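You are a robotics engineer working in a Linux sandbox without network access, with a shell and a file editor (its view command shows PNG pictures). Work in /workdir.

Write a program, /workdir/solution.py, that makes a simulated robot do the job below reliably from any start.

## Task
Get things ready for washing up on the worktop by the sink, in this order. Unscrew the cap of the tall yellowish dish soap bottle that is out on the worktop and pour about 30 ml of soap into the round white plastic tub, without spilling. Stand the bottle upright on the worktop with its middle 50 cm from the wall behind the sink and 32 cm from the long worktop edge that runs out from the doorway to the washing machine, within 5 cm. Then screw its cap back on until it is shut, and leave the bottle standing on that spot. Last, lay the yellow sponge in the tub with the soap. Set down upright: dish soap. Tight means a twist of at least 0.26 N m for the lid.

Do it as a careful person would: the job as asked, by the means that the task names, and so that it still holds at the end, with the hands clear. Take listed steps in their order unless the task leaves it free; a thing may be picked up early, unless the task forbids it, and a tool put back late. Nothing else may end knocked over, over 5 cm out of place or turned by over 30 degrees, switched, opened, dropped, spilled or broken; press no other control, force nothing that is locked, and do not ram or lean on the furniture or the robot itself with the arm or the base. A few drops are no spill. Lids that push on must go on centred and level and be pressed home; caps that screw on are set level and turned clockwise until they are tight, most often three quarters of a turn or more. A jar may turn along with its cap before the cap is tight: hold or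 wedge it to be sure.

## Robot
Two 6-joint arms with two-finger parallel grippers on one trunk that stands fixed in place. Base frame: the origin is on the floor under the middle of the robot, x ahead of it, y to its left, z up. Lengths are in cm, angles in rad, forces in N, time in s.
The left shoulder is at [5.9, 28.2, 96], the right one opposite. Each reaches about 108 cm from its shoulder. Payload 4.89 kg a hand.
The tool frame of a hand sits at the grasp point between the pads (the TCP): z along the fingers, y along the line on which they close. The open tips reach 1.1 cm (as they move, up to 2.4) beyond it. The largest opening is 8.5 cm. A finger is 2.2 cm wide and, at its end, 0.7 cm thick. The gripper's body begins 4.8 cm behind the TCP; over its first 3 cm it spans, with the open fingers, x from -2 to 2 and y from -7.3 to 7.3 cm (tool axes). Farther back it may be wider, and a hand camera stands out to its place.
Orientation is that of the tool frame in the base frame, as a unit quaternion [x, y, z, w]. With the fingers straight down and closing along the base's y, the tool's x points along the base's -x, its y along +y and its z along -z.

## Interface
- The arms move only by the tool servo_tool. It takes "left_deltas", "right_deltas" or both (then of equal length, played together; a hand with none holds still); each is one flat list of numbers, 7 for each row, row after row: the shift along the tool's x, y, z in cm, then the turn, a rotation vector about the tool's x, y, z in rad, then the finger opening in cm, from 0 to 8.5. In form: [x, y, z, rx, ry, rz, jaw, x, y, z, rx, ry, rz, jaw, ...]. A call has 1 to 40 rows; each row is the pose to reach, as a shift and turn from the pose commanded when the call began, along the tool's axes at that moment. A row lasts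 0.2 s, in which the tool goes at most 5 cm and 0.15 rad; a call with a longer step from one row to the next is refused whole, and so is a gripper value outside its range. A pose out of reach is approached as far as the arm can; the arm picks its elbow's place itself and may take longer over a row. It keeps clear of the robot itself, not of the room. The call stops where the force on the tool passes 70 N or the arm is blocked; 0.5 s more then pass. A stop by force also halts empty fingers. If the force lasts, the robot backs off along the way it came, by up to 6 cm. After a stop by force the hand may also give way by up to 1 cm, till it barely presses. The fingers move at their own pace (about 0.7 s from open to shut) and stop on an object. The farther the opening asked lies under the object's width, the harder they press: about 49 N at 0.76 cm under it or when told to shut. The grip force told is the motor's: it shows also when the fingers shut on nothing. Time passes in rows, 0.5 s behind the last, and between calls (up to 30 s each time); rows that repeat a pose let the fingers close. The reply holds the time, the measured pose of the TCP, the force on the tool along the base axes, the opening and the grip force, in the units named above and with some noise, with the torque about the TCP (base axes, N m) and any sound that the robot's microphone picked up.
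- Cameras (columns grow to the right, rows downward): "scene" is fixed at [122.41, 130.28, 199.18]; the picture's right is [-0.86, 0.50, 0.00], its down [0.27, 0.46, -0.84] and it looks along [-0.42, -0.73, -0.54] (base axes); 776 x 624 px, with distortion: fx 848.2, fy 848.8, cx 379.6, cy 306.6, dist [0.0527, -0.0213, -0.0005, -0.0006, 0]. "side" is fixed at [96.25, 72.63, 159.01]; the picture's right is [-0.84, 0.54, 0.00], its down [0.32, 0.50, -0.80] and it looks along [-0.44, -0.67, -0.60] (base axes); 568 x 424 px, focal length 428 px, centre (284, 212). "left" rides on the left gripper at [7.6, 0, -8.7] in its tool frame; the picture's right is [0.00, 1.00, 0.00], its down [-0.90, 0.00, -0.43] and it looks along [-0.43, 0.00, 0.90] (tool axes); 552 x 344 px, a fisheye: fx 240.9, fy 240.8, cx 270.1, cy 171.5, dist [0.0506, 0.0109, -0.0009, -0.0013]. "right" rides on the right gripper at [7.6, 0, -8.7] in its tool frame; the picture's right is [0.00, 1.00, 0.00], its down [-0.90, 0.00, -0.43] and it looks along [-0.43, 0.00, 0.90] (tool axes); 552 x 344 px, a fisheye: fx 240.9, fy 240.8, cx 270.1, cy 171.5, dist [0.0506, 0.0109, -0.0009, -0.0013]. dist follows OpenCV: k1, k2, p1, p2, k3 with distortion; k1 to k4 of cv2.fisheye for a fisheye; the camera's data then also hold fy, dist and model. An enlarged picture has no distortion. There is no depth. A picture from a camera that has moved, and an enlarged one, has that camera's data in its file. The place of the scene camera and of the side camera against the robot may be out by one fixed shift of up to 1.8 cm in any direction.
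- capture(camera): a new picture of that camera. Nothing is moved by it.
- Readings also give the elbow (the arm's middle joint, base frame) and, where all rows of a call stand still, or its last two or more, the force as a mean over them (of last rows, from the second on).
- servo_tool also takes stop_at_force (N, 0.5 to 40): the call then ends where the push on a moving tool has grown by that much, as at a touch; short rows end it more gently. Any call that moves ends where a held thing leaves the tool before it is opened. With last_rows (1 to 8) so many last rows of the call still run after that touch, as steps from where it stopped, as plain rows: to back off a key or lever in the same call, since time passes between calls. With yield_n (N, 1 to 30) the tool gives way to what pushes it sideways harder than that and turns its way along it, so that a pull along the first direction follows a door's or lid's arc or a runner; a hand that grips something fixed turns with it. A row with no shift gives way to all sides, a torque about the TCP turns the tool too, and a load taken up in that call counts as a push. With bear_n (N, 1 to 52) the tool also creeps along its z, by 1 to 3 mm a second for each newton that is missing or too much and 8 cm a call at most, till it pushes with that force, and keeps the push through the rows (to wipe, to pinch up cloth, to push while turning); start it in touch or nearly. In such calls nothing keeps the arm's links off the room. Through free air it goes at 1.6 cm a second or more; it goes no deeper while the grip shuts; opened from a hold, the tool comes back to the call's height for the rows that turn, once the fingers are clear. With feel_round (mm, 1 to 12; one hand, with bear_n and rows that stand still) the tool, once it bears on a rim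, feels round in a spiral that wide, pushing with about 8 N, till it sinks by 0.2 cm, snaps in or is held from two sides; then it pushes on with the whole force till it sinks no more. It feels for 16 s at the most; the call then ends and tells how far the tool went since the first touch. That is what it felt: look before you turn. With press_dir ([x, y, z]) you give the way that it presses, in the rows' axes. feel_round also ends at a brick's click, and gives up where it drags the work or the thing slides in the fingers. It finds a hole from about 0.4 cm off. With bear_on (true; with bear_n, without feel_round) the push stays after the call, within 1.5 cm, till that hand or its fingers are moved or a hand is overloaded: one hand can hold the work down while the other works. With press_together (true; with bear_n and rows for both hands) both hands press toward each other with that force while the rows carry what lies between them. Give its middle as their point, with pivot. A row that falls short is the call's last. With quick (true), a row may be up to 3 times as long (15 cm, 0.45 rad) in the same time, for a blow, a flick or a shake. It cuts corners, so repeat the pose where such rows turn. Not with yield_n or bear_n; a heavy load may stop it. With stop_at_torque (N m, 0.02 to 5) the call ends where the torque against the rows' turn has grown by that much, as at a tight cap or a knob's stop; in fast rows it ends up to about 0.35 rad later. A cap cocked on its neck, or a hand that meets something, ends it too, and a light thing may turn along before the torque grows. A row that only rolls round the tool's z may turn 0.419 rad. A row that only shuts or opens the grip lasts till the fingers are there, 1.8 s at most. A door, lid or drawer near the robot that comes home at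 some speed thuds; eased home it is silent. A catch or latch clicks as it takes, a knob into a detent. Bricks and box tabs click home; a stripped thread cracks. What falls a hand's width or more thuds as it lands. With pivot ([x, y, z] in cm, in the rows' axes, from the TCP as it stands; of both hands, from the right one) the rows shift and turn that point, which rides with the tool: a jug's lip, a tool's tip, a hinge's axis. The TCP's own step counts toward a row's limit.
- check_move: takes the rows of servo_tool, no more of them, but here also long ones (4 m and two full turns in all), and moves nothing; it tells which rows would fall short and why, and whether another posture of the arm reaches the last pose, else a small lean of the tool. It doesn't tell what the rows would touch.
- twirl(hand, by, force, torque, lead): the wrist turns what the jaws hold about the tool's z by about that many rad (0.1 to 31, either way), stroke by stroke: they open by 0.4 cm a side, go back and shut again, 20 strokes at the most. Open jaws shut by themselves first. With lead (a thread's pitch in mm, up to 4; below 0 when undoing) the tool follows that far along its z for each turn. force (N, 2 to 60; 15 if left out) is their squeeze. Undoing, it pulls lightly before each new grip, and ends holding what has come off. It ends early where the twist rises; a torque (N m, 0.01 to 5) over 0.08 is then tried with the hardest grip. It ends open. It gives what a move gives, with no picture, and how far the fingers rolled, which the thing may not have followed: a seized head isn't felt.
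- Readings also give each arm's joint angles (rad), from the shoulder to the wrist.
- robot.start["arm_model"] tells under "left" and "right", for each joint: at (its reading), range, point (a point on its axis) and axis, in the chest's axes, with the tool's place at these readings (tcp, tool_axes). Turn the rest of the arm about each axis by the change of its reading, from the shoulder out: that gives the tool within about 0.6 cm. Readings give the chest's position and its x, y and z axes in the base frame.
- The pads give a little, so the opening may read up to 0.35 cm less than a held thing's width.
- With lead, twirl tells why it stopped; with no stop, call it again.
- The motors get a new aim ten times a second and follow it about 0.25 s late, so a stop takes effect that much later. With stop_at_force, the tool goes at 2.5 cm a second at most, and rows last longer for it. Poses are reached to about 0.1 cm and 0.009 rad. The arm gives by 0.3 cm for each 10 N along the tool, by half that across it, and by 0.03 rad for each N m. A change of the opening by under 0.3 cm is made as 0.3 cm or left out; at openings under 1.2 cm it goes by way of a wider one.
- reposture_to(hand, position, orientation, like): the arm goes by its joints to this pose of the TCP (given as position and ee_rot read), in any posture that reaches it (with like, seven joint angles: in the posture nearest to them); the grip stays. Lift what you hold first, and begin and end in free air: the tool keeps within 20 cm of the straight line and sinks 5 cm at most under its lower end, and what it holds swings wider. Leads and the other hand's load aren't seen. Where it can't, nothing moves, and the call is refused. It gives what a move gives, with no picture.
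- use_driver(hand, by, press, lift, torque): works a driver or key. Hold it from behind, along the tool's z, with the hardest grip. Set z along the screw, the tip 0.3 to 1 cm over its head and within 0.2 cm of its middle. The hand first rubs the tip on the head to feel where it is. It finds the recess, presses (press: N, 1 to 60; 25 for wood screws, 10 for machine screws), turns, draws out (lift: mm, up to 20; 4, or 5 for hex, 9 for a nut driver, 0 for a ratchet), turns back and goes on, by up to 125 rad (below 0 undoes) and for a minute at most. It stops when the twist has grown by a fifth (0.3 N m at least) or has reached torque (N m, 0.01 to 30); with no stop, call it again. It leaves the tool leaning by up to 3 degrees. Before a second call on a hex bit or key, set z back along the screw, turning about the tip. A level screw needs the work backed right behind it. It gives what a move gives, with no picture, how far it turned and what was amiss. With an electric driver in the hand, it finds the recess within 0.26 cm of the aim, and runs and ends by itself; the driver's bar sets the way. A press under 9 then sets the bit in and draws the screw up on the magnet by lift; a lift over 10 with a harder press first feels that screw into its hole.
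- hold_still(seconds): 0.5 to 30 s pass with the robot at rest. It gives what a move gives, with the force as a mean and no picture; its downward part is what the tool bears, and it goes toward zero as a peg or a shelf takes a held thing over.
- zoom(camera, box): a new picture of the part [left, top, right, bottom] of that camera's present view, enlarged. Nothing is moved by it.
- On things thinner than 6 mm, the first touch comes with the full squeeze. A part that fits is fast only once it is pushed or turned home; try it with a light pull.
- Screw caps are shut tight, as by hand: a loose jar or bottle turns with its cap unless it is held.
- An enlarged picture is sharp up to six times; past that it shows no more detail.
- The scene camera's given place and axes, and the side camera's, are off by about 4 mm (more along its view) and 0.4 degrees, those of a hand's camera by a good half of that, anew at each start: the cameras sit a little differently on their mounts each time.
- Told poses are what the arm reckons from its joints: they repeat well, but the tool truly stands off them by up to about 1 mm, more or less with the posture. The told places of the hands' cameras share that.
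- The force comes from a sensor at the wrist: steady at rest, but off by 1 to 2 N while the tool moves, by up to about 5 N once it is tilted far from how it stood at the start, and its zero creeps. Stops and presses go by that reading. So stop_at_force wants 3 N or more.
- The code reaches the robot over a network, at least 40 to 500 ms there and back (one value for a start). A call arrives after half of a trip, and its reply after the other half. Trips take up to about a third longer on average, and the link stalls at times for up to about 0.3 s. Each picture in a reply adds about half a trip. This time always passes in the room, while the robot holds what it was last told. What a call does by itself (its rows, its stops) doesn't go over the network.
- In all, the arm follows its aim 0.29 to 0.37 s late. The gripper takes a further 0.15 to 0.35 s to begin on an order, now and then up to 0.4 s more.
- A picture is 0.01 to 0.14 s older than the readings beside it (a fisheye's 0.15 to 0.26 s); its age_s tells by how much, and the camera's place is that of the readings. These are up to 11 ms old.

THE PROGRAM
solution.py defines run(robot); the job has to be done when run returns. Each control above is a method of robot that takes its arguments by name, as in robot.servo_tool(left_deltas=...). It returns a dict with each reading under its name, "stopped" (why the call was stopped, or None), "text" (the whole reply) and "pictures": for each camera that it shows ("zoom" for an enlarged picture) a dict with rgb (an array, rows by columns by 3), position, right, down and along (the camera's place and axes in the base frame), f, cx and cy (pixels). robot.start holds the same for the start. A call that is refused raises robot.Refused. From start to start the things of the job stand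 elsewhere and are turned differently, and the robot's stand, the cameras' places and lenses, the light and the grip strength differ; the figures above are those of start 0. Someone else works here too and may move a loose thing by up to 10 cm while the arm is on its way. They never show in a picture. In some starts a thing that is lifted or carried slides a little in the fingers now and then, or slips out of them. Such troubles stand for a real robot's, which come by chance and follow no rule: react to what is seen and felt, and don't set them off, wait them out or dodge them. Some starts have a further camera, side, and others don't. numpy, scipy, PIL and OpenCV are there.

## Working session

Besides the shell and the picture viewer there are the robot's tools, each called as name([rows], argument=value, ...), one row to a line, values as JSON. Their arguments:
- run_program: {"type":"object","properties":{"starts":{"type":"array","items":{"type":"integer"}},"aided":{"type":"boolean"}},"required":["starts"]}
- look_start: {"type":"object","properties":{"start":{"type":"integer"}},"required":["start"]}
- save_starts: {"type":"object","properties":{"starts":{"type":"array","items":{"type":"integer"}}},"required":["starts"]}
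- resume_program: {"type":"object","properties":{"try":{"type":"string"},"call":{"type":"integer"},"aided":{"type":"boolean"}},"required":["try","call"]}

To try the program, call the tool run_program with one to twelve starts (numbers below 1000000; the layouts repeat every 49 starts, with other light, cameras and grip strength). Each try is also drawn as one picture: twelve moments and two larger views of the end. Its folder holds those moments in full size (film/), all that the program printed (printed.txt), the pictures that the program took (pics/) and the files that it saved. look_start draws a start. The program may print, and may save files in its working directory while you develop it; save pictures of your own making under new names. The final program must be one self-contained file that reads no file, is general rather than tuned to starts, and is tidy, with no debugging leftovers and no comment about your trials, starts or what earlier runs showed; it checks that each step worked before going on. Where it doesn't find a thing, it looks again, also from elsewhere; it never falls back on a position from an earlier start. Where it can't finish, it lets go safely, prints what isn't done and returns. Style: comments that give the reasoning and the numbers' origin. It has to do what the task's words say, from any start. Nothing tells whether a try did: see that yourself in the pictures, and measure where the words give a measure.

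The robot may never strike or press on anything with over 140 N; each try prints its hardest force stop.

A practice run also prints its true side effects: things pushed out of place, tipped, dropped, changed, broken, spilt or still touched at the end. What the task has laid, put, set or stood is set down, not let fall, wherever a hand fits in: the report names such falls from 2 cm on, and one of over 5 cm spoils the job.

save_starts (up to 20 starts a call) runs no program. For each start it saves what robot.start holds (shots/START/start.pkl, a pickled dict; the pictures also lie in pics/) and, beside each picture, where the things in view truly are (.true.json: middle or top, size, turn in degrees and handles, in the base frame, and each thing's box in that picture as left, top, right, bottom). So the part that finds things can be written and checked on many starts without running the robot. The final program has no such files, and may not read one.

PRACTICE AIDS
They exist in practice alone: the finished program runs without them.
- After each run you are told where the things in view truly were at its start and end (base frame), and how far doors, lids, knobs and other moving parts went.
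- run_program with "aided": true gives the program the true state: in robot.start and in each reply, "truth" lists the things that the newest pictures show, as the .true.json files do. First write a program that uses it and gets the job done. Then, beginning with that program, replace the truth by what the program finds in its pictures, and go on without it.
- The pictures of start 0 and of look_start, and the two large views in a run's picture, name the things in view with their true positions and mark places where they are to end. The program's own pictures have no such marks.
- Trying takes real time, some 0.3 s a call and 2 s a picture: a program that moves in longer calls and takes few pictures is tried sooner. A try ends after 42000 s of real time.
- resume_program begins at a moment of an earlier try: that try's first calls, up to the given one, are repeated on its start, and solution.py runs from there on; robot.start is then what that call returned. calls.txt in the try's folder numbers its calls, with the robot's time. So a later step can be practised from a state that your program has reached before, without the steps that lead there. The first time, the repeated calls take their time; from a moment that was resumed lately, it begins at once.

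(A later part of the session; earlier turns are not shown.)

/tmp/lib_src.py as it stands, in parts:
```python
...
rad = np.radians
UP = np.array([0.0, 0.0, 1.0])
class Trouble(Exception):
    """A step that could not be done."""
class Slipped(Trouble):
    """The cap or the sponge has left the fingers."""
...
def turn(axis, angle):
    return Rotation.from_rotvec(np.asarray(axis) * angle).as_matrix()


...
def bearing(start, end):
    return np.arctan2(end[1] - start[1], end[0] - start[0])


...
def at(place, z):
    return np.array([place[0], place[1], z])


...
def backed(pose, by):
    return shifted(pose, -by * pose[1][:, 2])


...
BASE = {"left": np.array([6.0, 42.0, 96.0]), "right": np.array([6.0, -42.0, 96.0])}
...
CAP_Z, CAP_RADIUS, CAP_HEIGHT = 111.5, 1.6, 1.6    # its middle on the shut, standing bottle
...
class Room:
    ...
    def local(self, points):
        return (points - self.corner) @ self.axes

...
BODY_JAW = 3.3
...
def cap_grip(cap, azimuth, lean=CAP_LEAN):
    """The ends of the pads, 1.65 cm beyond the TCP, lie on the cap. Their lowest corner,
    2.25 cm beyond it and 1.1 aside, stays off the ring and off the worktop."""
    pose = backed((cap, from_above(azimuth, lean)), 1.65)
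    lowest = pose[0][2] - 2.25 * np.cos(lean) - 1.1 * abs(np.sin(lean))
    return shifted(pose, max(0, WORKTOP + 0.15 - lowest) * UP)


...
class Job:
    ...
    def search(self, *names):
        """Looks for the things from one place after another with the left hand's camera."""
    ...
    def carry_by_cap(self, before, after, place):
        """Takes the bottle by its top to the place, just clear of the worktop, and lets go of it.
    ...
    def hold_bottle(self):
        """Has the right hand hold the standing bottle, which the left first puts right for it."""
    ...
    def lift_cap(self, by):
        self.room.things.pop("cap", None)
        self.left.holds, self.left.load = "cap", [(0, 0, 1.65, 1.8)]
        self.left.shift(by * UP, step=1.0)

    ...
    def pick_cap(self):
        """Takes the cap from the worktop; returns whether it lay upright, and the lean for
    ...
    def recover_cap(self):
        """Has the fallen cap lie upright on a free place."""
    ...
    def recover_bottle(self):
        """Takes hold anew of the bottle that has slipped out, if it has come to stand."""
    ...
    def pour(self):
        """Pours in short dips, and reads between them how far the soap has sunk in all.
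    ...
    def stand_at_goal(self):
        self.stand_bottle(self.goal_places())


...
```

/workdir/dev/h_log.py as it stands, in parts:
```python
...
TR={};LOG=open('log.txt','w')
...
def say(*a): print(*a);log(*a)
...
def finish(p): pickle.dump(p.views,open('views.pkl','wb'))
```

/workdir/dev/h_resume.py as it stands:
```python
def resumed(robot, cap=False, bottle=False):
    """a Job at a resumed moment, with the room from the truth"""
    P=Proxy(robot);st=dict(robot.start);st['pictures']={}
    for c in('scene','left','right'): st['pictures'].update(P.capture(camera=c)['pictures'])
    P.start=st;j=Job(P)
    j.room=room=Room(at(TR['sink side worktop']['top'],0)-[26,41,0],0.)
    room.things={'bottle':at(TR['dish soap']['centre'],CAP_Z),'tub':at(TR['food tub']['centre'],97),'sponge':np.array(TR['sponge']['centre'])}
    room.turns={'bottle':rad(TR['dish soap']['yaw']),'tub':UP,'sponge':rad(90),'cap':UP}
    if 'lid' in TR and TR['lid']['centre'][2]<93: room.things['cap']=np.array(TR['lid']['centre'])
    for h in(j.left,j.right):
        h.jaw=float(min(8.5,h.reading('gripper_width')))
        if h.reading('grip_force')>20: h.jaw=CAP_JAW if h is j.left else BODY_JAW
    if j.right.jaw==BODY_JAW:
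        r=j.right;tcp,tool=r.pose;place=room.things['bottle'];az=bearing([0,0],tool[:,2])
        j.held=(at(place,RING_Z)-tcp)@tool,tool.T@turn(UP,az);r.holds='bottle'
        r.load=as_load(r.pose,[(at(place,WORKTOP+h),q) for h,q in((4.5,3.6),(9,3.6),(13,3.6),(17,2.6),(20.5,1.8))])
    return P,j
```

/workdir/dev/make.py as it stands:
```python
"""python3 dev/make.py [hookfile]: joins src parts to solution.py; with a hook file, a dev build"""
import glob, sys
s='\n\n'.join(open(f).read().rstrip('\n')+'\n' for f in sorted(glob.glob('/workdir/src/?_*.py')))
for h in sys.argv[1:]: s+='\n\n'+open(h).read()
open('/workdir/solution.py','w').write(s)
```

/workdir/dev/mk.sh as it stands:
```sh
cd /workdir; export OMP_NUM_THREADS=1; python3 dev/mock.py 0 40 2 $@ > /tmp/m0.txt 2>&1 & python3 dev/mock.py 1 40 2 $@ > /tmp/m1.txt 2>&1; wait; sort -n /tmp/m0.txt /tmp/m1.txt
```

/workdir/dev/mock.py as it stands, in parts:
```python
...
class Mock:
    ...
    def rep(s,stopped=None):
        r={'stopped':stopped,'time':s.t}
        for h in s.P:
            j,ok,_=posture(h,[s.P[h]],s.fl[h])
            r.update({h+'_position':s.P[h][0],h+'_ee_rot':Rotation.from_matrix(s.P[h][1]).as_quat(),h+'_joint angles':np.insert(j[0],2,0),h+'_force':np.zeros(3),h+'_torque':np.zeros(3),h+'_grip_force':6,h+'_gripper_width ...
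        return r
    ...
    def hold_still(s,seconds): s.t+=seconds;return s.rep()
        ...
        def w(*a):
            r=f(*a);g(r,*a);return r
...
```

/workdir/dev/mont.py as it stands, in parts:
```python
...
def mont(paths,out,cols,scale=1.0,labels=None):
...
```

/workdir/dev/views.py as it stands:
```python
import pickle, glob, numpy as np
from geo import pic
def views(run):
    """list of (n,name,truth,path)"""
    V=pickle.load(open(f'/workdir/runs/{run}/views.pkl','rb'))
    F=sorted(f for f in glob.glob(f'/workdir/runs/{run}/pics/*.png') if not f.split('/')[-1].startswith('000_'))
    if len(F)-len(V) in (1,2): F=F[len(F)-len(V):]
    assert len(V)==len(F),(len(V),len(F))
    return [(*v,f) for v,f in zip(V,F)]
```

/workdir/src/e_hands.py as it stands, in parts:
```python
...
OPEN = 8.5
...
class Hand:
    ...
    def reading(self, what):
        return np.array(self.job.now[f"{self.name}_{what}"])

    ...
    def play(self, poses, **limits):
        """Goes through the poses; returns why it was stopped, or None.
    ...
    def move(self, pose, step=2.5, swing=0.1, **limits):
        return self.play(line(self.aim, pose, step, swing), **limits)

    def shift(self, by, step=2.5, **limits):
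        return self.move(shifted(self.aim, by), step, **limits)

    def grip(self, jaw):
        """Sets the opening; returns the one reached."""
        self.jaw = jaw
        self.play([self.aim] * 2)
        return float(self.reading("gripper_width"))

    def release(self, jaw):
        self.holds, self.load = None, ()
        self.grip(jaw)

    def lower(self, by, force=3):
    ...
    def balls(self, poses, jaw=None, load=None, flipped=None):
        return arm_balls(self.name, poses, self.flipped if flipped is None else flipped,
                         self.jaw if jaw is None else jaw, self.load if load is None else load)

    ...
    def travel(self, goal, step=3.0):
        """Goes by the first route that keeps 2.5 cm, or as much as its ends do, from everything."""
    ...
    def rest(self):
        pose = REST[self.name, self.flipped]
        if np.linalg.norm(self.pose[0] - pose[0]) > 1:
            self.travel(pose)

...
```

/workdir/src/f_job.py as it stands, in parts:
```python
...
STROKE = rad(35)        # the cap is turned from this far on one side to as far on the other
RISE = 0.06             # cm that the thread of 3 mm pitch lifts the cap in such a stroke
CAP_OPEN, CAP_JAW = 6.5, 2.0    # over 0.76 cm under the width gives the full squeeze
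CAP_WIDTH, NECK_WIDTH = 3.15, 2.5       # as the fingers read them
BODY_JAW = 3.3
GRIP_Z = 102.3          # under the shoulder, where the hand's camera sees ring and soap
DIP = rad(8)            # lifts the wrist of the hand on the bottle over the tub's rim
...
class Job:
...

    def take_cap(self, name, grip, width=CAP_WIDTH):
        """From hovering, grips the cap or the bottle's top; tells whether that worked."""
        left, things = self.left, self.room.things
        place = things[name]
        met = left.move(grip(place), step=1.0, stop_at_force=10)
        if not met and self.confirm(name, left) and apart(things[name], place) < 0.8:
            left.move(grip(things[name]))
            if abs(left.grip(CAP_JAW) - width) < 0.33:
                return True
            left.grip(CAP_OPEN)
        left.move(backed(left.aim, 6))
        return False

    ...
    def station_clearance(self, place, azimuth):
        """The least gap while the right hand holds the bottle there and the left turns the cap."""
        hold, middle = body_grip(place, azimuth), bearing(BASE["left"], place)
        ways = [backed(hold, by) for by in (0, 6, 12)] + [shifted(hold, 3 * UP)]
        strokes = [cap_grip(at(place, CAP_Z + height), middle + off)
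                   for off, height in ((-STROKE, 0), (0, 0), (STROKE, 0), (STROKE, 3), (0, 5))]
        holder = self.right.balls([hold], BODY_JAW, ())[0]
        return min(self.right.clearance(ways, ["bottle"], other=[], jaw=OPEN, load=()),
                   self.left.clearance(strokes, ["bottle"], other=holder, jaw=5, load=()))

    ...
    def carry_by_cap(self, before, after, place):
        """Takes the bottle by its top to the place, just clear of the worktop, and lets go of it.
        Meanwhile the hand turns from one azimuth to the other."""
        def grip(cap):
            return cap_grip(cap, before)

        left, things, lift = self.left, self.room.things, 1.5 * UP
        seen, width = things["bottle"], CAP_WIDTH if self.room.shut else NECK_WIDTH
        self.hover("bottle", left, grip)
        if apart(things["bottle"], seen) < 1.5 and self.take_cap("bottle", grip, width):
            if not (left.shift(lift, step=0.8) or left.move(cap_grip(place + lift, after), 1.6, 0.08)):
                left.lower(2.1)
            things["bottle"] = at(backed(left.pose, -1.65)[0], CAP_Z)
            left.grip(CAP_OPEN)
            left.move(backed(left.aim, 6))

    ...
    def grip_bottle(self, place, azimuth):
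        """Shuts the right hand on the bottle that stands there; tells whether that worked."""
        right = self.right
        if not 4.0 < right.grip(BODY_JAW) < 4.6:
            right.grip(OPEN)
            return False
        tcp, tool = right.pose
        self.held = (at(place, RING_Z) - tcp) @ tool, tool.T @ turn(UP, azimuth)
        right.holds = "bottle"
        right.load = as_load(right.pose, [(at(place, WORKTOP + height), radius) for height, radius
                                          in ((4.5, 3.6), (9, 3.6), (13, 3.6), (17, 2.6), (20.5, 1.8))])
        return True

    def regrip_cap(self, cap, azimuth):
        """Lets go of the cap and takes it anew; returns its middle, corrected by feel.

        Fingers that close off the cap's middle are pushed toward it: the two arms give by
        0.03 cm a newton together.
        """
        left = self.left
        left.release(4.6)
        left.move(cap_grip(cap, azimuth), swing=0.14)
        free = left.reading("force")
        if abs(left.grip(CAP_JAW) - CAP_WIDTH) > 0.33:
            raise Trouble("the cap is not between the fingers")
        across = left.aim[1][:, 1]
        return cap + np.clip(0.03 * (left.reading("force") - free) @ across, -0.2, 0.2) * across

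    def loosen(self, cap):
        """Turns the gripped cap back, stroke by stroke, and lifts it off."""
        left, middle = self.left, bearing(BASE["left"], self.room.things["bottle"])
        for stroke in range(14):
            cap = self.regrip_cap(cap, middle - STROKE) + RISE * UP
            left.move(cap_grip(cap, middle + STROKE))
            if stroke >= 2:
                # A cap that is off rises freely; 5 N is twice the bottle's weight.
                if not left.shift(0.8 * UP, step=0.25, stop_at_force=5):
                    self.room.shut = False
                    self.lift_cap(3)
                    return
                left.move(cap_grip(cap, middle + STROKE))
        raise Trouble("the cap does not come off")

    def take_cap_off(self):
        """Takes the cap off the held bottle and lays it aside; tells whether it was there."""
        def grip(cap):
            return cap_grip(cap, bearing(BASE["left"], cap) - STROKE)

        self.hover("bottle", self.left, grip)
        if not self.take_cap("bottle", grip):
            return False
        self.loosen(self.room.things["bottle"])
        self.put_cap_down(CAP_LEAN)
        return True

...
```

View /workdir/runs/028_start110/film.png

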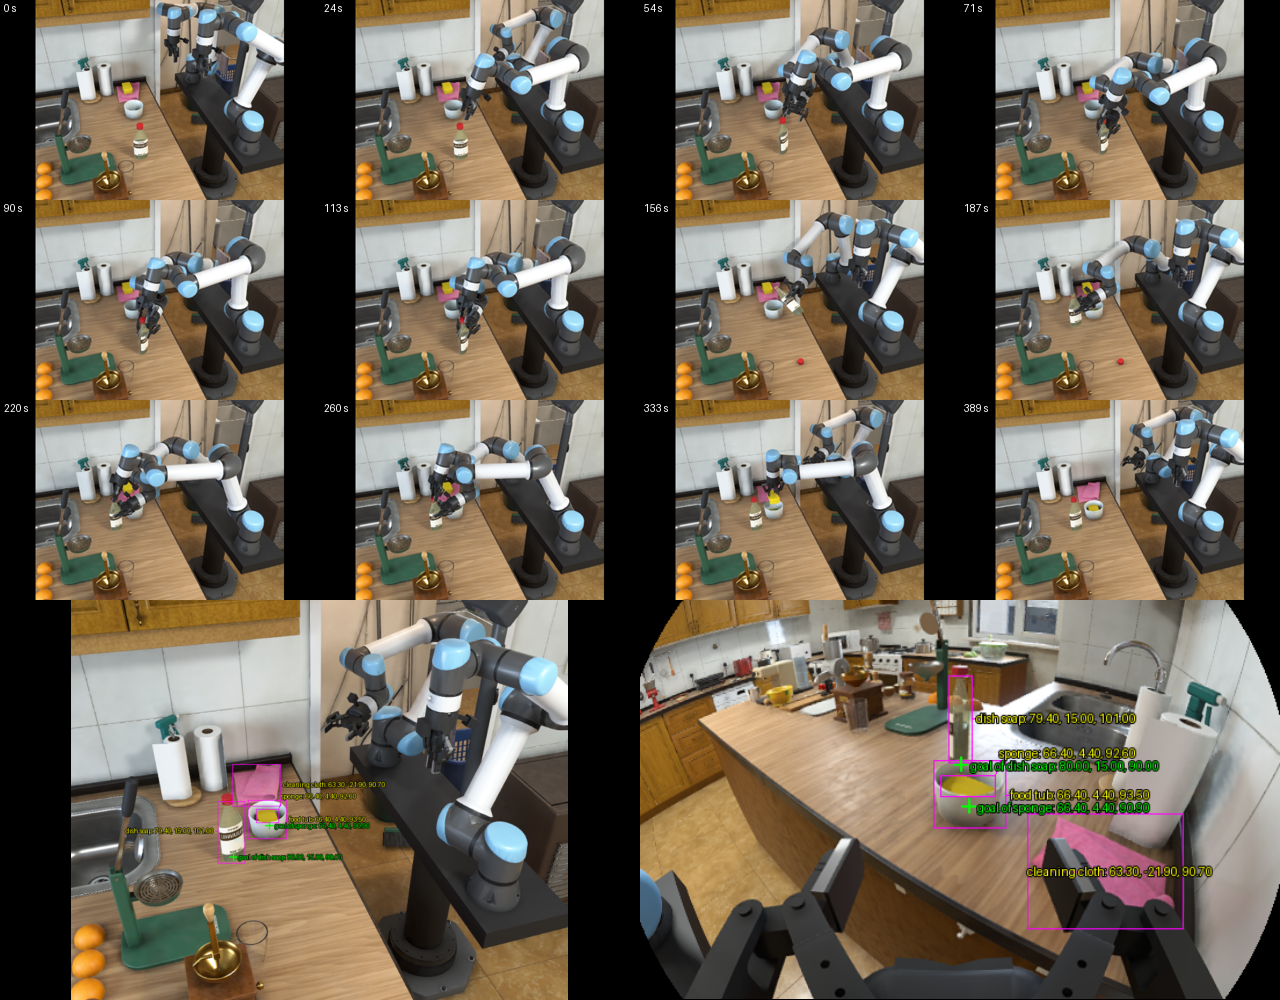

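```bash
cd /workdir && cat > dev/x_bottle.py <<'E'
def run(robot):
    P,j=resumed(robot);right=j.right;room=j.room;room.shut=False
    tcp,tool=right.pose;right.jaw=BODY_JAW;right.holds=None
    j.held=np.array([7.8,0,-1.1]),tool.T@turn(UP,bearing([0,0],tool[:,2]))
    def state(tag):
        P.capture(camera='left');l=TR['dish soap'];say(tag,P.n,round(P.t),room.local(np.array(l['centre'])),l['yaw'],l['tilt'])
    try:
        state('fallen');j.recover_bottle();state('recovered')
        # the open bottle standing crosswise: turned by its neck, then taken again
        right.release(OPEN);right.move(backed(right.aim,12));right.rest()
        cap=room.things['bottle'];b=bearing(BASE['left'],cap)
        j.carry_by_cap(b-rad(40),b+rad(40),cap);state('crosswise')
        j.hold_bottle();state('recovered')
        j.pour();say('poured',j.poured);j.stand_at_goal();state('stood')
    except Trouble as e: say('TROUBLE',e)
    finally: finish(P)
E
python3 dev/make.py dev/h_log.py dev/h_resume.py dev/x_bottle.py; sed -n 64,70p runs/027_start110/calls.txt | cut -c1-150
```

```text
64 134.6 s servo_tool
65 136.0 s servo_tool
66 137.8 s servo_tool
67 142.5 s servo_tool
68 144.2 s servo_tool
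69 146.4 s servo_tool
70 149.3 s servo_tool
```

resume_program(try="027_start110", call=66, aided=true)

```text
start 110: the program ran to its end; ended at 298 s after 98 calls; force stops 0; side effects: none; picture: runs/029_start110/film.png
truly, at the start (base frame, cm): dish soap middle [70.9, 41.3, 101.0], turned 175.0 degrees; food tub middle [66.3, 3.9, 93.5], turned -85.0 degrees; sink side worktop top [74.0, 6.0, 90.0], turned 180.0 degrees; sponge middle [65.0, -23.5, 93.0]; lid middle [70.9, 41.3, 111.5], turned 175.0 degrees
truly, at the end (base frame, cm): dish soap middle [66.3, 35.2, 101.0], turned -43.0 degrees; food tub middle [66.3, 3.9, 93.5], turned -85.0 degrees; sink side worktop top [74.0, 6.0, 90.0], turned 180.0 degrees; sponge middle [65.0, -23.5, 93.0]; lid middle [57.8, 40.0, 90.8], turned 119.0 degrees; water glass middle [81.0, 53.5, 94.8], turned 180.0 degrees; coffee mill crank middle [90.0, 58.2, 109.4], turned to -0.0 degrees (shut 0.0, open 360.0); cleaning cloth middle [63.5, -21.9, 90.7], its own corners [[73.4, -10.7, 90.4], [71.1, -16.3, 90.8], [61.7, -32.4, 90.2], [71.9, -31.3, 90.3]], 60% lying open; citrus press lever middle [103.2, 41.0, 126.1], turned to -0.0 degrees (shut 0.0, open 76.0); citrus press middle [98.3, 41.0, 102.6], turned -90.0 degrees; coffee mill middle [90.0, 64.0, 98.9], turned -90.0 degrees; coffee mill drawer middle [88.0, 64.0, 93.0], slid to -0.0 (shut 0.0, open 7.5)
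truly, parts that move: coffee mill crank turns from 0 (shut) to 360 (open) degrees: -0 at the start, -0 to -0 on the way, -0 at the end; citrus press lever turns from 0 (shut) to 76 (open) degrees: -0 at the start, -0 to -0 on the way, -0 at the end; coffee mill drawer slides from 0 (shut) to 75 (open) mm: -0 at the start, -0 to -0 on the way, -0 at the end
fallen 4 138 [ 18.7  69.9 101. ] -126.0 2
recovered 17 166 [ 18.5  70.1 101. ] -126.0 0
crosswise 32 197 [ 18.3  70.2 101. ] -43.0 0
TROUBLE the bottle could not be gripped
```

```bash
cd /workdir; cut -c1-230 runs/029_start110/log.txt | head -120
```

```text
fallen 4 138 [ 18.7  69.9 101. ] -126.0 2
   #5 140.3 |r [66.16, 34.09, 106.47] F[0.2, -5.6, -1.7] T[0.33, -0.18, 0.48] w8.53 g0.0 
   #6 143.4 |r [58.83, 24.73, 108.12] F[0.3, -6.4, -1.2] T[0.3, -0.12, 0.56] w8.53 g0.0 
   #7 148.7 |r [37.92, -11.98, 111.83] F[0.4, -4.8, -1.5] T[0.27, -0.2, 0.55] w8.53 g0.1 
   #8 152.9 |l [63.53, 34.42, 118.71] F[-0.9, 0.4, -0.1] T[-0.06, -0.14, -0.01] w6.53 g0.0 
   #9 note bottle err [-0.13 -0.21 10.5 ] [ 66.37  34.99 111.5 ] 0.91
#9 153s hover -> None
   #10 note tub err [-0.3 -0.1  3.5] [66.   3.8 97. ] [0. 0. 1.]
   #11 159.4 |r [59.13, 25.54, 103.83] F[0.1, -7.0, -1.1] T[0.29, -0.13, 0.58] w8.53 g0.1 
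   #12 160.3 |r [59.05, 25.66, 103.95] F[0.3, -6.4, -1.6] T[0.33, -0.16, 0.58] w8.53 g0.0 
   #13 note bottle err [-0.22 -0.2  10.5 ] [ 66.28  35.   111.5 ] 0.91
   #14 163.3 |r [66.35, 34.94, 102.39] F[0.3, -6.4, -1.8] T[0.35, -0.18, 0.57] w8.53 g0.0 
   #15 note bottle err [-0.22 -0.2  10.5 ] [ 66.28  35.   111.5 ] 0.91
   #16 165.7 |r [66.33, 34.94, 102.42] F[0.3, -6.1, -1.9] T[0.38, -0.24, 0.57] w4.28 g38.2 
#16 166s grip_bottle -> True
#16 166s hold_bottle -> None
#16 166s recover_bottle -> None
recovered 17 166 [ 18.5  70.1 101. ] -126.0 0
   #18 167.6 |r [66.33, 34.94, 102.42] F[0.3, -6.4, -1.9] T[0.37, -0.2, 0.57] w8.53 g0.0 
   #19 169.7 |r [59.06, 25.64, 103.96] F[0.0, -5.6, -2.0] T[0.36, -0.19, 0.48] w8.53 g0.1 
   #20 175.0 |r [38.02, -12.04, 111.99] F[0.8, -5.5, -1.9] T[0.33, -0.22, 0.67] w8.53 g0.1 
   #21 177.3 |l [64.49, 36.95, 118.73] F[-0.6, 0.2, 0.0] T[-0.04, -0.1, 0.02] w6.53 g0.1 
   #22 note bottle err [-0.26 -0.07 10.5 ] [ 66.24  35.13 111.5 ] 0.94
#22 177s hover -> None
   #23 180.9 |l [65.81, 35.51, 113.0] F[-0.5, 0.9, 0.1] T[-0.11, -0.06, 0.0] w6.53 g0.0 
   #24 note bottle err [-0.23 -0.05 10.5 ] [ 66.27  35.15 111.5 ] 0.94
   #25 182.2 |l [65.81, 35.51, 113.01] F[-0.5, 1.1, 0.5] T[-0.12, -0.06, 0.0] w6.53 g0.0 
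   #26 184.1 |l [65.82, 35.53, 113.02] F[-0.3, 1.2, 0.3] T[-0.15, -0.07, 0.0] w2.55 g33.5 
#26 184s take_cap -> True
   ~dish soap now [66.4, 35.1, 102.5] -126.0 1
   #27 185.4 |l [65.85, 35.55, 114.52] F[-0.7, 0.5, -2.5] T[-0.05, -0.07, 0.0] w2.55 g33.2 
   #28 191.2 |l [65.85, 34.67, 114.49] F[-0.9, 0.3, -2.0] T[-0.05, -0.08, -0.03] w2.52 g32.2 
   ~dish soap now [66.3, 35.1, 101.0] -43.0 1
   #29 193.6 |l [65.81, 34.69, 112.99] F[-0.9, -0.1, -1.4] T[-0.01, -0.03, -0.01] w2.52 g32.4 |r [38.03, -12.03, 111.98] F[0.7, -5.8, -2.5] T[0.39, -0.29, 0.7] w8.53 g0.1 ["stopped in row 9 (left hand): the force on the tool chang
   #30 195.3 |l [65.8, 34.65, 112.99] F[-0.5, -0.1, 0.2] T[0.03, -0.07, -0.01] w6.49 g0.1 
   #31 196.9 |l [64.05, 33.51, 118.6] F[-0.8, 0.1, 0.2] T[0.0, -0.11, -0.02] w6.49 g0.1 
#31 197s carry_by_cap -> None
crosswise 32 197 [ 18.3  70.2 101. ] -43.0 0
   #33 199.6 |l [63.67, 35.26, 118.69] F[-0.6, 0.3, 0.7] T[-0.02, -0.04, -0.01] w6.49 g0.0 
   #34 note bottle err [-0.16 -0.14 10.5 ] [ 66.14  35.06 111.5 ] 2.37
#34 200s hover -> None
   #35 note tub err [-0.2 -0.1  3.5] [66.1  3.8 97. ] [0. 0. 1.]
#35 200s plan_carry -> (np.float64(-0.8656829093386157), np.float64(0.6358553875423855), array([ 66.14,  35.06, 111.5 ]))
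   #36 203.8 |l [64.47, 37.12, 118.69] F[-0.3, 0.6, 0.3] T[-0.06, -0.04, -0.02] w6.49 g0.1 
   #37 note bottle err [-0.23 -0.05 10.5 ] [ 66.07  35.15 111.5 ] 2.37
#37 204s hover -> None
   #38 207.4 |l [65.71, 35.57, 113.06] F[-0.8, 1.0, 0.2] T[-0.11, -0.09, -0.01] w6.49 g0.0 
   #39 note bottle err [-0.16 -0.06 10.5 ] [ 66.14  35.14 111.5 ] 2.44
   #40 208.7 |l [65.8, 35.53, 113.04] F[-1.0, 0.4, 0.0] T[-0.05, -0.12, 0.02] w6.49 g0.1 
   #41 210.5 |l [65.81, 35.52, 113.06] F[-0.5, 0.7, 0.2] T[-0.08, -0.05, 0.01] w2.01 g0.0 
   #42 212.2 |l [65.81, 35.53, 113.06] F[-0.6, 0.5, 0.2] T[-0.07, -0.07, 0.02] w6.56 g0.1 
   #43 213.8 |l [64.49, 37.12, 118.68] F[0.3, 0.6, 0.2] T[-0.08, 0.04, -0.03] w6.56 g0.0 
#43 214s take_cap -> False
#43 214s carry_by_cap -> None
   #44 216.3 |l [63.55, 35.43, 118.69] F[-0.3, 0.6, -0.1] T[-0.07, -0.04, -0.03] w6.56 g0.0 
   #45 note bottle err [-0.13 -0.15 10.5 ] [ 66.17  35.05 111.5 ] 2.37
#45 216s hover -> None
   #46 note tub err [-0.2 -0.1  3.5] [66.1  3.8 97. ] [0. 0. 1.]
#46 216s plan_carry -> (np.float64(-0.8656125628220602), np.float64(0.6355789724241218), array([ 66.17,  35.05, 111.5 ]))
   #47 220.5 |l [64.46, 37.03, 118.69] F[-0.5, 0.4, 0.5] T[-0.04, -0.06, 0.0] w6.56 g0.0 
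   #48 note bottle err [-0.2  -0.01 10.5 ] [ 66.1   35.19 111.5 ] 2.41
#48 220s hover -> None
   #49 224.0 |l [65.67, 35.64, 113.08] F[-0.4, 0.6, 0.4] T[-0.06, -0.04, -0.01] w6.56 g0.0 
   #50 note bottle err [-0.16 -0.04 10.5 ] [ 66.14  35.16 111.5 ] 2.37
   #51 225.4 |l [65.78, 35.64, 113.09] F[-0.6, 0.5, 0.2] T[-0.06, -0.07, 0.0] w6.56 g0.0 
   #52 227.4 |l [65.78, 35.63, 113.09] F[-0.6, 0.5, 0.4] T[-0.05, -0.07, 0.01] w2.01 g0.1 
   #53 229.1 |l [65.78, 35.63, 113.09] F[-0.4, 0.4, 0.3] T[-0.04, -0.03, 0.0] w6.56 g0.0 
   #54 230.7 |l [64.36, 37.14, 118.69] F[-0.1, 0.4, 0.0] T[-0.06, -0.02, -0.01] w6.56 g0.0 
#54 231s take_cap -> False
#54 231s carry_by_cap -> None
   #55 233.2 |l [63.6, 35.52, 118.68] F[-0.5, 0.5, 0.1] T[-0.05, -0.06, -0.02] w6.56 g0.0 
   #56 note bottle err [-0.13 -0.15 10.5 ] [ 66.17  35.05 111.5 ] 2.37
#56 233s hover -> None
   #57 note tub err [-0.3 -0.2  3.5] [66.   3.7 97. ] [0. 0. 1.]
#57 233s plan_carry -> (np.float64(-0.8655728473273583), np.float64(0.6356570853076495), array([ 66.17,  35.05, 111.5 ]))
   #58 237.4 |l [64.46, 36.99, 118.77] F[-0.8, 0.3, 0.3] T[-0.04, -0.12, 0.01] w6.56 g0.1 
   #59 note bottle err [-0.19 -0.08 10.5 ] [ 66.11  35.12 111.5 ] 2.44
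#59 237s hover -> None
   #60 241.0 |l [65.69, 35.55, 113.01] F[-0.5, 0.8, 0.5] T[-0.08, -0.05, 0.0] w6.56 g0.0 
   #61 note bottle err [-0.15 -0.05 10.5 ] [ 66.15  35.15 111.5 ] 2.44
   #62 242.4 |l [65.8, 35.56, 113.03] F[-0.8, 0.8, 0.7] T[-0.08, -0.08, 0.01] w6.56 g0.0 
   #63 244.1 |l [65.83, 35.64, 113.03] F[-0.7, 0.8, 0.3] T[-0.11, -0.09, 0.0] w2.01 g0.1 
   #64 246.1 |l [65.83, 35.63, 113.03] F[-0.3, 0.7, 0.4] T[-0.09, -0.03, -0.01] w6.56 g0.0 
   #65 247.6 |l [64.44, 37.22, 118.61] F[-0.4, 1.0, 0.0] T[-0.15, -0.06, -0.04] w6.56 g0.1 
#65 248s take_cap -> False
#65 248s carry_by_cap -> None
   #66 250.1 |l [63.62, 35.37, 118.72] F[0.3, 1.0, 0.7] T[-0.12, 0.07, -0.06] w6.56 g0.0 
   #67 note bottle err [-0.16 -0.16 10.5 ] [ 66.14  35.04 111.5 ] 2.41
#67 250s hover -> None
   #68 note tub err [-0.3 -0.2  3.5] [66.   3.7 97. ] [0. 0. 1.]
#68 250s plan_carry -> (np.float64(-0.8484643150976336), np.float64(0.6179823986363298), array([ 66.14,  35.04, 111.5 ]))
   #69 254.2 |l [64.34, 36.98, 118.68] F[-0.5, 0.7, -0.1] T[-0.11, -0.08, -0.01] w6.56 g0.0 
   #70 note bottle err [-0.19 -0.08 10.5 ] [ 66.11  35.12 111.5 ] 2.37
#70 254s hover -> None
   #71 257.8 |l [65.79, 35.58, 113.03] F[0.0, 0.6, 0.2] T[-0.08, -0.02, -0.02] w6.56 g0.0 
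   #72 note bottle err [-0.19  0.05 10.5 ] [ 66.11  35.25 111.5 ] 2.37
   #73 259.1 |l [65.84, 35.68, 113.04] F[-0.1, 0.5, 0.4] T[-0.07, -0.02, -0.01] w6.56 g0.1 
   #74 261.0 |l [65.81, 35.69, 113.04] F[-0.4, 1.2, 0.0] T[-0.16, -0.07, -0.01] w2.04 g0.0 
   #75 262.8 |l [65.81, 35.69, 113.04] F[-0.4, 0.9, 0.4] T[-0.12, -0.06, -0.01] w6.49 g0.1 
   #76 264.3 |l [64.39, 37.19, 118.69] F[0.1, 0.7, -0.2] T[-0.1, 0.01, -0.03] w6.49 g0.1 
#76 264s take_cap -> False
#76 264s carry_by_cap -> None
   #77 266.9 |l [63.53, 35.62, 118.7] F[-0.1, 0.6, 0.7] T[-0.08, 0.02, -0.03] w6.49 g0.1 
   #78 note bottle err [-0.14 -0.17 10.5 ] [ 66.16  35.03 111.5 ] 2.41
#78 267s hover -> None
   #79 note tub err [-0.3 -0.2  3.5] [66.   3.7 97. ] [0. 0. 1.]
#79 267s plan_carry -> (np.float64(-0.8485247573009653), np.float64(0.6177433664007816), array([ 66.16,  35.03, 111.5 ]))
   #80 271.0 |l [64.44, 36.9, 118.7] F[-0.2, 0.5, -0.2] T[-0.08, -0.04, -0.02] w6.49 g0.0 
   #81 note bottle err [-0.2  -0.08 10.5 ] [ 66.1   35.12 111.5 ] 2.44
#81 271s hover -> None
   #82 274.6 |l [65.66, 35.58, 113.05] F[-0.4, 0.5, 1.2] T[-0.01, -0.02, 0.01] w6.49 g0.0 
   #83 note bottle err [-0.18 -0.04 10.5 ] [ 66.12  35.16 111.5 ] 2.44
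   #84 275.9 |l [65.75, 35.55, 113.06] F[-0.3, 0.6, 0.9] T[-0.04, -0.01, -0.01] w6.49 g0.0 
   #85 277.8 |l [65.76, 35.57, 113.06] F[-0.1, 0.9, 0.3] T[-0.12, -0.01, -0.02] w2.04 g0.0 
   #86 279.6 |l [65.76, 35.57, 113.06] F[-0.2, 1.0, 0.3] T[-0.14, -0.02, -0.03] w6.49 g0.1 
   #87 281.1 |l [64.36, 37.2, 118.71] F[0.2, 0.4, -0.2] T[-0.06, 0.0, -0.05] w6.49 g0.0 
#87 281s take_cap -> False
#87 281s carry_by_cap -> None
   #88 283.6 |l [63.51, 35.45, 118.64] F[-0.4, 0.7, 0.8] T[-0.06, -0.01, -0.04] w6.49 g0.0 
   #89 note bottle err [-0.17 -0.17 10.5 ] [ 66.13  35.03 111.5 ] 2.37
```

```bash
cd /workdir && python3 - <<'E'
import sys;sys.path.insert(0,'dev')
from views import *;from mont import mont
V=views('029_start110')
S=[v for v in V if v[0] in (22,24,37,39)]
mont([v[3] for v in S],'/tmp/a.png',4,0.6,[v[0] for v in S])
E
```

```text
(no output)
```

View /tmp/a.png

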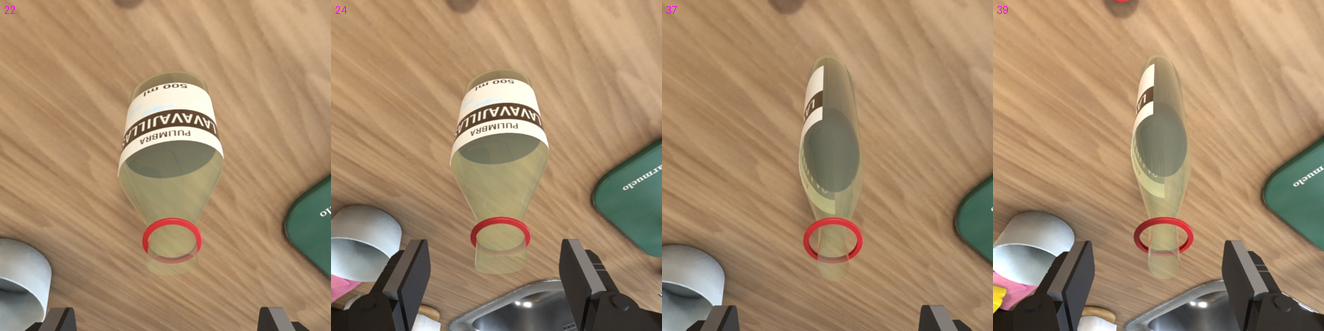

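```bash
cd /workdir && python3 - <<'E'
def sub(f,a,b):
    s=open(f).read();assert s.count(a)==1,(f,a,s.count(a));open(f,'w').write(s.replace(a,b))
f='src/f_job.py'
sub(f,'''CAP_OPEN, CAP_JAW = 6.5, 2.0    # over 0.76 cm under the width gives the full squeeze
CAP_WIDTH, NECK_WIDTH = 3.15, 2.5       # as the fingers read them
BODY_JAW = 3.3
''','''CAP_OPEN, BODY_JAW = 6.5, 3.3
# The least and the most that the fingers read on the cap, the oval neck and the body.
CAP_WIDTHS, NECK_WIDTHS, BODY_WIDTHS = (2.8, 3.5), (1.3, 2.8), (4.0, 4.6)
''')
sub(f,"def take_cap(self, name, grip, width=CAP_WIDTH):","def take_cap(self, name, grip, widths=CAP_WIDTHS):")
sub(f,"if abs(left.grip(CAP_JAW) - width) < 0.33:","if left.squeeze(widths):")
sub(f,"if abs(left.grip(CAP_JAW) - CAP_WIDTH) > 0.33:","if not left.squeeze(CAP_WIDTHS):")
sub(f,'seen, width = things["bottle"], CAP_WIDTH if self.room.shut else NECK_WIDTH','seen, widths = things["bottle"], CAP_WIDTHS if self.room.shut else NECK_WIDTHS')
sub(f,'self.take_cap("bottle", grip, width)','self.take_cap("bottle", grip, widths)')
sub(f,"if not 4.0 < right.grip(BODY_JAW) < 4.6:","if not right.squeeze(BODY_WIDTHS):")
sub(f,"CAP_OPEN, BODY_JAW = 6.5, 3.3\n","CAP_OPEN = 6.5\n")
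sub(f,"self.right.balls([hold], BODY_JAW, ())[0]","self.right.balls([hold], BODY_WIDTHS[0] - 0.7, ())[0]")
f='src/e_hands.py'
sub(f,'''        """Sets the opening; returns the one reached."""
        self.jaw = jaw
        self.play([self.aim] * 2)
        return float(self.reading("gripper_width"))
''','''        self.jaw = jaw
        self.play([self.aim] * 2)

    def squeeze(self, widths):
        """Grips in full, which takes 0.76 cm under the width; tells whether that is as expected."""
        self.grip(widths[0] - 0.76)
        return widths[0] < self.reading("gripper_width") < widths[1]
''')
sub('dev/mock.py',"{2.0:3.15,3.3:4.22}.get(s.w[h],s.w[h])","{2.04:3.15,3.24:4.22}.get(round(s.w[h],2),s.w[h])")
s=open('dev/h_resume.py').read()
open('dev/h_resume.py','w').write('CAP_JAW,BODY_JAW=2.04,3.24\n'+s)
E
grep -n "CAP_JAW\|BODY_JAW\|\.grip(" src/*.py | cut -c1-140; python3 dev/make.py dev/h_log.py dev/h_resume.py dev/x_bottle.py
```

```text
src/e_hands.py:66:        self.grip(widths[0] - 0.76)
src/e_hands.py:71:        self.grip(jaw)
src/f_job.py:147:            left.grip(CAP_OPEN)
src/f_job.py:202:            left.grip(CAP_OPEN)
src/f_job.py:237:            right.grip(OPEN)
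src/g_cap.py:98:                left.grip(CAP_OPEN)
src/h_pour.py:56:        right.grip(OPEN)
src/j_sponge.py:51:                hand.grip(SPONGE_JAW)
src/j_sponge.py:53:                    hand.grip(SPONGE_JAW - SPONGE[1] + SPONGE[2])
src/j_sponge.py:61:                hand.grip(OPEN)
src/j_sponge.py:85:        hand.grip(SPONGE_OPEN + 0.8)
src/j_sponge.py:96:        hand.grip(PRESS_JAW)
```

resume_program(try="027_start110", call=66, aided=true)

```text
start 110: the program ran to its end; ended at 323 s after 100 calls; force stops 0; side effects: dish soap is still touched; picture: runs/030_start110/film.png
truly, at the start (base frame, cm): dish soap middle [70.9, 41.3, 101.0], turned 175.0 degrees; food tub middle [66.3, 3.9, 93.5], turned -85.0 degrees; sink side worktop top [74.0, 6.0, 90.0], turned 180.0 degrees; sponge middle [65.0, -23.5, 93.0]; lid middle [70.9, 41.3, 111.5], turned 175.0 degrees
truly, at the end (base frame, cm): dish soap middle [79.7, 14.9, 101.0], turned 22.0 degrees; food tub middle [66.3, 3.9, 93.5], turned -85.0 degrees; sink side worktop top [74.0, 6.0, 90.0], turned 180.0 degrees; sponge middle [65.0, -23.5, 93.0]; citrus press middle [98.3, 41.0, 102.6], turned -90.0 degrees; lid middle [57.8, 40.0, 90.8], turned 119.0 degrees; thin kitchen roll middle [92.4, -21.2, 102.3], turned 180.0 degrees; roll holder middle [90.5, -21.2, 103.7], turned 180.0 degrees; water glass middle [81.0, 53.5, 94.8], turned 180.0 degrees; full kitchen roll middle [79.2, -25.5, 100.7], turned 180.0 degrees; cleaning cloth middle [63.5, -21.9, 90.7], its own corners [[73.4, -10.7, 90.4], [71.1, -16.3, 90.8], [61.7, -32.4, 90.2], [71.9, -31.3, 90.3]], 60% lying open; citrus press lever middle [103.2, 41.0, 126.1], turned to -0.0 degrees (shut 0.0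, open 76.0); coffee mill crank middle [90.0, 58.2, 109.4], turned to -0.0 degrees (shut 0.0, open 360.0)
truly, parts that move: coffee mill crank turns from 0 (shut) to 360 (open) degrees: -0 at the start, -0 to -0 on the way, -0 at the end; coffee mill drawer slides from 0 (shut) to 75 (open) mm: -0 at the start, -0 to -0 on the way, -0 at the end; citrus press lever turns from 0 (shut) to 76 (open) degrees: -0 at the start, -0 to -0 on the way, -0 at the end
fallen 4 138 [ 18.7  69.9 101. ] -126.0 2
recovered 17 165 [ 18.5  70.1 101. ] -126.0 0
crosswise 32 196 [ 18.5  69.9 101. ] -33.0 0
recovered 68 255 [ 18.2  69.8 101. ] 40.0 0
poured 31.659999999999634
stood 100 322 [ 31.7  49.9 101. ] 22.0 0
```

```bash
cd /workdir && grep -n "stand_at_goal\|pick_cap\|seat_cap" runs/028_start6/log.txt; cat > dev/x_neck.py <<'E'
def run(robot):
    P,j=resumed(robot);left=j.left;room=j.room;room.shut=False
    j.search('cap')
    def state(tag):
        P.capture(camera='left');l=TR['lid'];say(tag,P.n,round(P.t),room.local(np.array(l['centre'])),l['tilt'])
    try:
        for off,h in((0,2.0),(0.3,2.0),(0,4.5),(0.7,3)):
            j.pick_cap();c=room.things['bottle'];m=bearing(BASE['left'],c)
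            left.travel(cap_grip(at(c,CAP_Z+4.5),m),step=2)
            left.move(cap_grip(at(c,CAP_Z+h)+[0,off,0],m))
            left.holds,left.load=None,();left.grip(4.0)
            P.hold_still(seconds=1);state('dropped')
            j.recover_cap();state('recovered')
    except Trouble as e: say('TROUBLE',e)
    finally: finish(P)
E
python3 dev/make.py dev/h_log.py dev/h_resume.py dev/x_neck.py
```

```text
135:#80 174s stand_at_goal -> None
148:#88 189s pick_cap -> (np.True_, np.float64(0.3490658503988659))
163:#95 208s seat_cap -> [ 80.06   5.03 111.97]
```

resume_program(try="028_start6", call=80, aided=true)

```text
start 6: the program ran to its end; ended at 422 s after 134 calls; force stops 0; side effects: dish soap is still touched; dish soap/cap is still touched; picture: runs/031_start6/film.png
truly, at the start (base frame, cm): dish soap middle [52.4, 21.5, 101.0], turned -100.0 degrees; food tub middle [59.9, 1.7, 93.5], turned 148.0 degrees; sink side worktop top [74.0, -4.0, 90.0], turned 180.0 degrees; sponge middle [65.0, -33.5, 93.0]; lid middle [52.4, 21.5, 111.5], turned -100.0 degrees; cleaning cloth middle [63.5, -31.9, 90.7], its own corners [[73.4, -20.7, 90.4], [71.1, -26.3, 90.8], [61.7, -42.4, 90.2], [71.9, -41.3, 90.3]], 60% lying open
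truly, at the end (base frame, cm): dish soap middle [80.1, 4.9, 101.0], turned -149.0 degrees; food tub middle [59.9, 1.7, 93.5], turned 148.0 degrees; sink side worktop top [74.0, -4.0, 90.0], turned 180.0 degrees; sponge middle [65.0, -33.5, 93.0]; lid middle [75.5, 3.2, 105.6], turned -116.0 degrees; citrus press middle [98.3, 31.0, 102.6], turned -90.0 degrees; citrus press lever middle [103.2, 31.0, 126.1], turned to -0.0 degrees (shut 0.0, open 76.0); thin kitchen roll middle [92.4, -31.2, 102.3], turned 180.0 degrees; roll holder middle [90.5, -31.2, 103.7], turned 180.0 degrees; water glass middle [81.0, 43.5, 94.8], turned 180.0 degrees; full kitchen roll middle [79.2, -35.5, 100.7], turned 180.0 degrees; cleaning cloth middle [63.5, -31.9, 90.7], its own corners [[73.4, -20.7, 90.4], [71.1, -26.3, 90.8], [61.7, -42.4, 90.2], [71.9, -41.3, 90.3]], 60% lying open; coffee mill crank middle [90.0, 48.2, 109.4], turned to -0.0 degrees (shut 0.0, open 360.0)
truly, parts that move: coffee mill drawer slides from 0 (shut) to 75 (open) mm: -0 at the start, -0 to -0 on the way, -0 at the end; coffee mill crank turns from 0 (shut) to 360 (open) degrees: -0 at the start, -0 to -0 on the way, -0 at the end; citrus press lever turns from 0 (shut) to 76 (open) degrees: -0 at the start, -0 to -0 on the way, -0 at the end
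dropped 19 207 [ 32.1  50.  111.9] 0
recovered 48 268 [29.3 67.3 90.8] 0
dropped 61 291 [13.7 53.8 91.6] 154
recovered 106 368 [25.9 67.5 90.8] 0
dropped 119 393 [ 31.6  50.5 111.9] 56
TROUBLE the cap is not between the fingers
```

```bash
cd /workdir && grep -n -A40 "^dropped 119" runs/031_start6/log.txt | cut -c1-200; python3 - <<'E'
import sys;sys.path.insert(0,'dev')
from views import *;from mont import mont
V=views('031_start6')
S=[v for v in V if v[0]>=119]
mont([v[3] for v in S],'/tmp/a.png',3,0.75,[v[0] for v in S])
E
```

```text
181:dropped 119 393 [ 31.6  50.5 111.9] 56
182-   #120 394.8 |l [79.65, 4.86, 117.56] F[1.4, -0.2, -1.5] T[-0.01, 0.12, -0.02] w6.51 g0.1 
183-   #121 note cap NOT FOUND
184-   #122 398.6 |l [78.94, 6.94, 118.75] F[0.9, 0.0, -0.3] T[0.01, 0.08, -0.03] w6.51 g0.1 
185-   #123 note bottle err [ 0.01 -0.19 10.5 ] [ 80.11   4.71 111.5 ] 0.63
186-#123 399s hover -> None
187-   #124 402.2 |l [79.83, 5.14, 112.97] F[1.0, -0.2, -0.2] T[0.01, 0.12, -0.01] w6.51 g0.0 
188-   #125 note bottle err [ 0.13 -0.32 10.5 ] [ 80.23   4.58 111.5 ] 0.56
189-   #126 403.7 |l [79.92, 4.97, 113.02] F[0.6, -0.1, -0.1] T[0.0, 0.06, -0.01] w6.51 g0.1 
190-   #127 405.7 |l [79.93, 4.98, 113.02] F[1.3, 0.4, 0.2] T[-0.05, 0.15, -0.07] w3.07 g44.4 
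191-#127 406s take_cap -> True
192-   #128 407.2 |l [79.93, 4.98, 113.01] F[1.4, 0.6, 0.1] T[-0.09, 0.16, -0.07] w4.55 g0.1 
193-   #129 408.2 |l [79.93, 4.98, 113.01] F[1.8, 0.5, 0.0] T[-0.06, 0.22, -0.09] w4.55 g0.2 
194-   #130 409.9 |l [79.93, 4.98, 113.02] F[1.6, 0.7, 0.3] T[-0.09, 0.21, -0.08] w3.07 g44.7 
195-#130 410s regrip_cap -> [ 80.23   4.58 111.5 ]
196-   ~lid now [79.0, 4.4, 112.0] -35.0 56
197-   #131 414.2 |l [79.64, 4.43, 113.06] F[-1.7, -0.8, -0.8] T[0.11, 0.17, 0.05] w3.07 g45.2 
198-   ~lid now [75.5, 3.2, 105.6] -116.0 167
199-   #132 415.9 |l [79.69, 4.47, 113.07] F[0.9, -1.0, -1.5] T[0.12, 0.04, 0.04] w4.55 g0.0 
200-   #133 419.3 |l [79.97, 5.01, 112.99] F[1.8, 0.3, 0.2] T[-0.01, 0.22, -0.07] w4.55 g0.1 
201-   #134 421.5 |l [79.98, 5.01, 112.99] F[2.4, 0.3, 0.3] T[0.05, 0.15, -0.07] w2.59 g39.4 
202-#134 422s regrip_cap !! the cap is not between the fingers
203-#134 422s loosen !! the cap is not between the fingers
204-#134 422s take_cap_off !! the cap is not between the fingers
205-#134 422s recover_cap !! the cap is not between the fingers
206-TROUBLE the cap is not between the fingers
```

View /tmp/a.png

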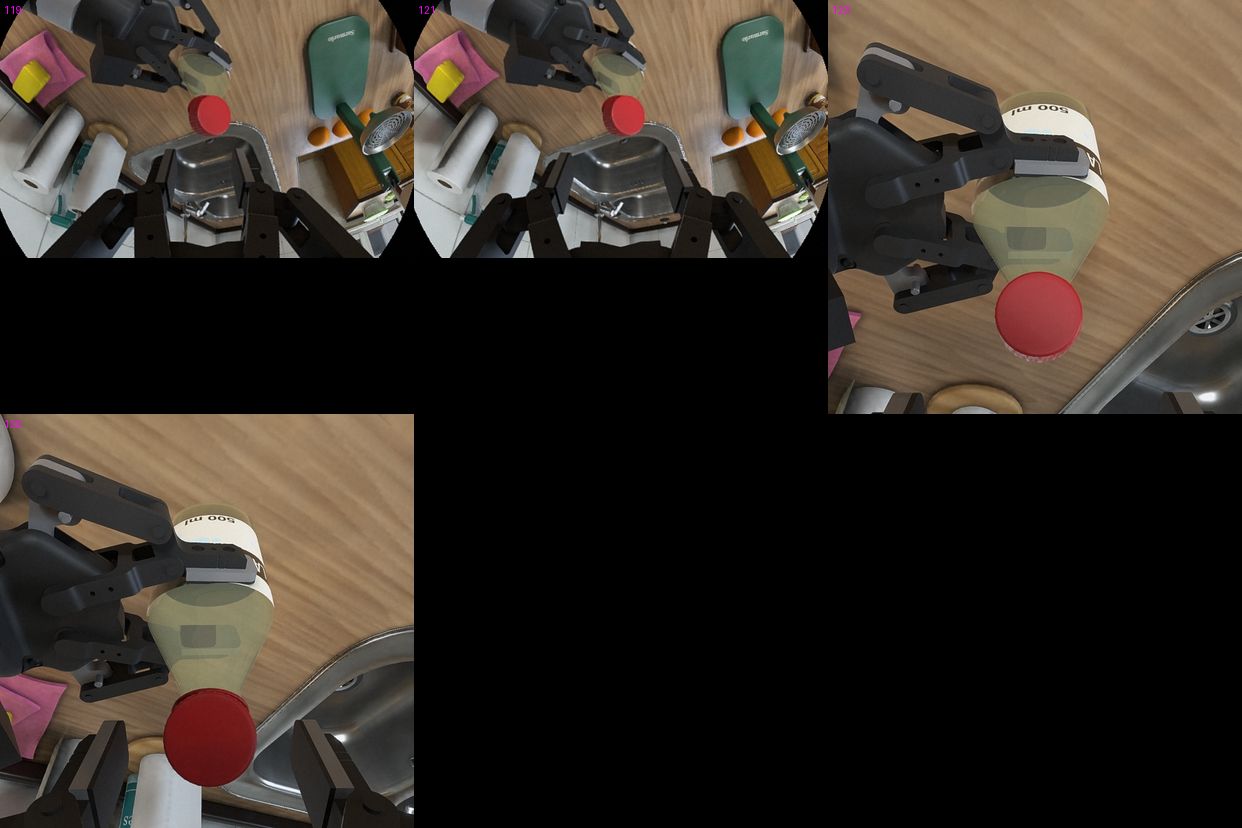

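```bash
cd /workdir && python3 - <<'E'
f='src/f_job.py';s=open(f).read()
a=s.index('    def loosen(self, cap):');b=s.index('    def take_cap_off(self):')
s=s[:a]+'''    def loosen(self, cap):
        """Turns the gripped cap back, stroke by stroke, and lifts it off."""
        left, room = self.left, self.room
        middle = bearing(BASE["left"], room.things["bottle"])
        for stroke in range(15):
            if stroke >= 3 or not room.shut:        # the thread is about four strokes long
                # A cap that is off rises freely; 5 N is twice the bottle's weight.
                seated = left.aim
                if not left.shift(0.8 * UP, step=0.25, stop_at_force=5):
                    room.shut = False
                    self.lift_cap(3)
                    return
                left.move(seated)
            cap = self.regrip_cap(cap, middle - STROKE) + RISE * UP
            left.move(cap_grip(cap, middle + STROKE))
        raise Trouble("the cap does not come off")

'''+s[b:]
s=s.replace('raise Trouble("the cap is not between the fingers")','raise Slipped("the cap is not between the fingers")')
open(f,'w').write(s)
E
sed -i 's/for off,h in((0,2.0),(0.3,2.0),(0,4.5),(0.7,3)):/for off,h in((0,4.5),(0,2.0),(0.15,3),(0.7,3)):/' dev/x_neck.py; python3 dev/make.py dev/h_log.py dev/h_resume.py dev/x_neck.py
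```

```text
(no output)
```

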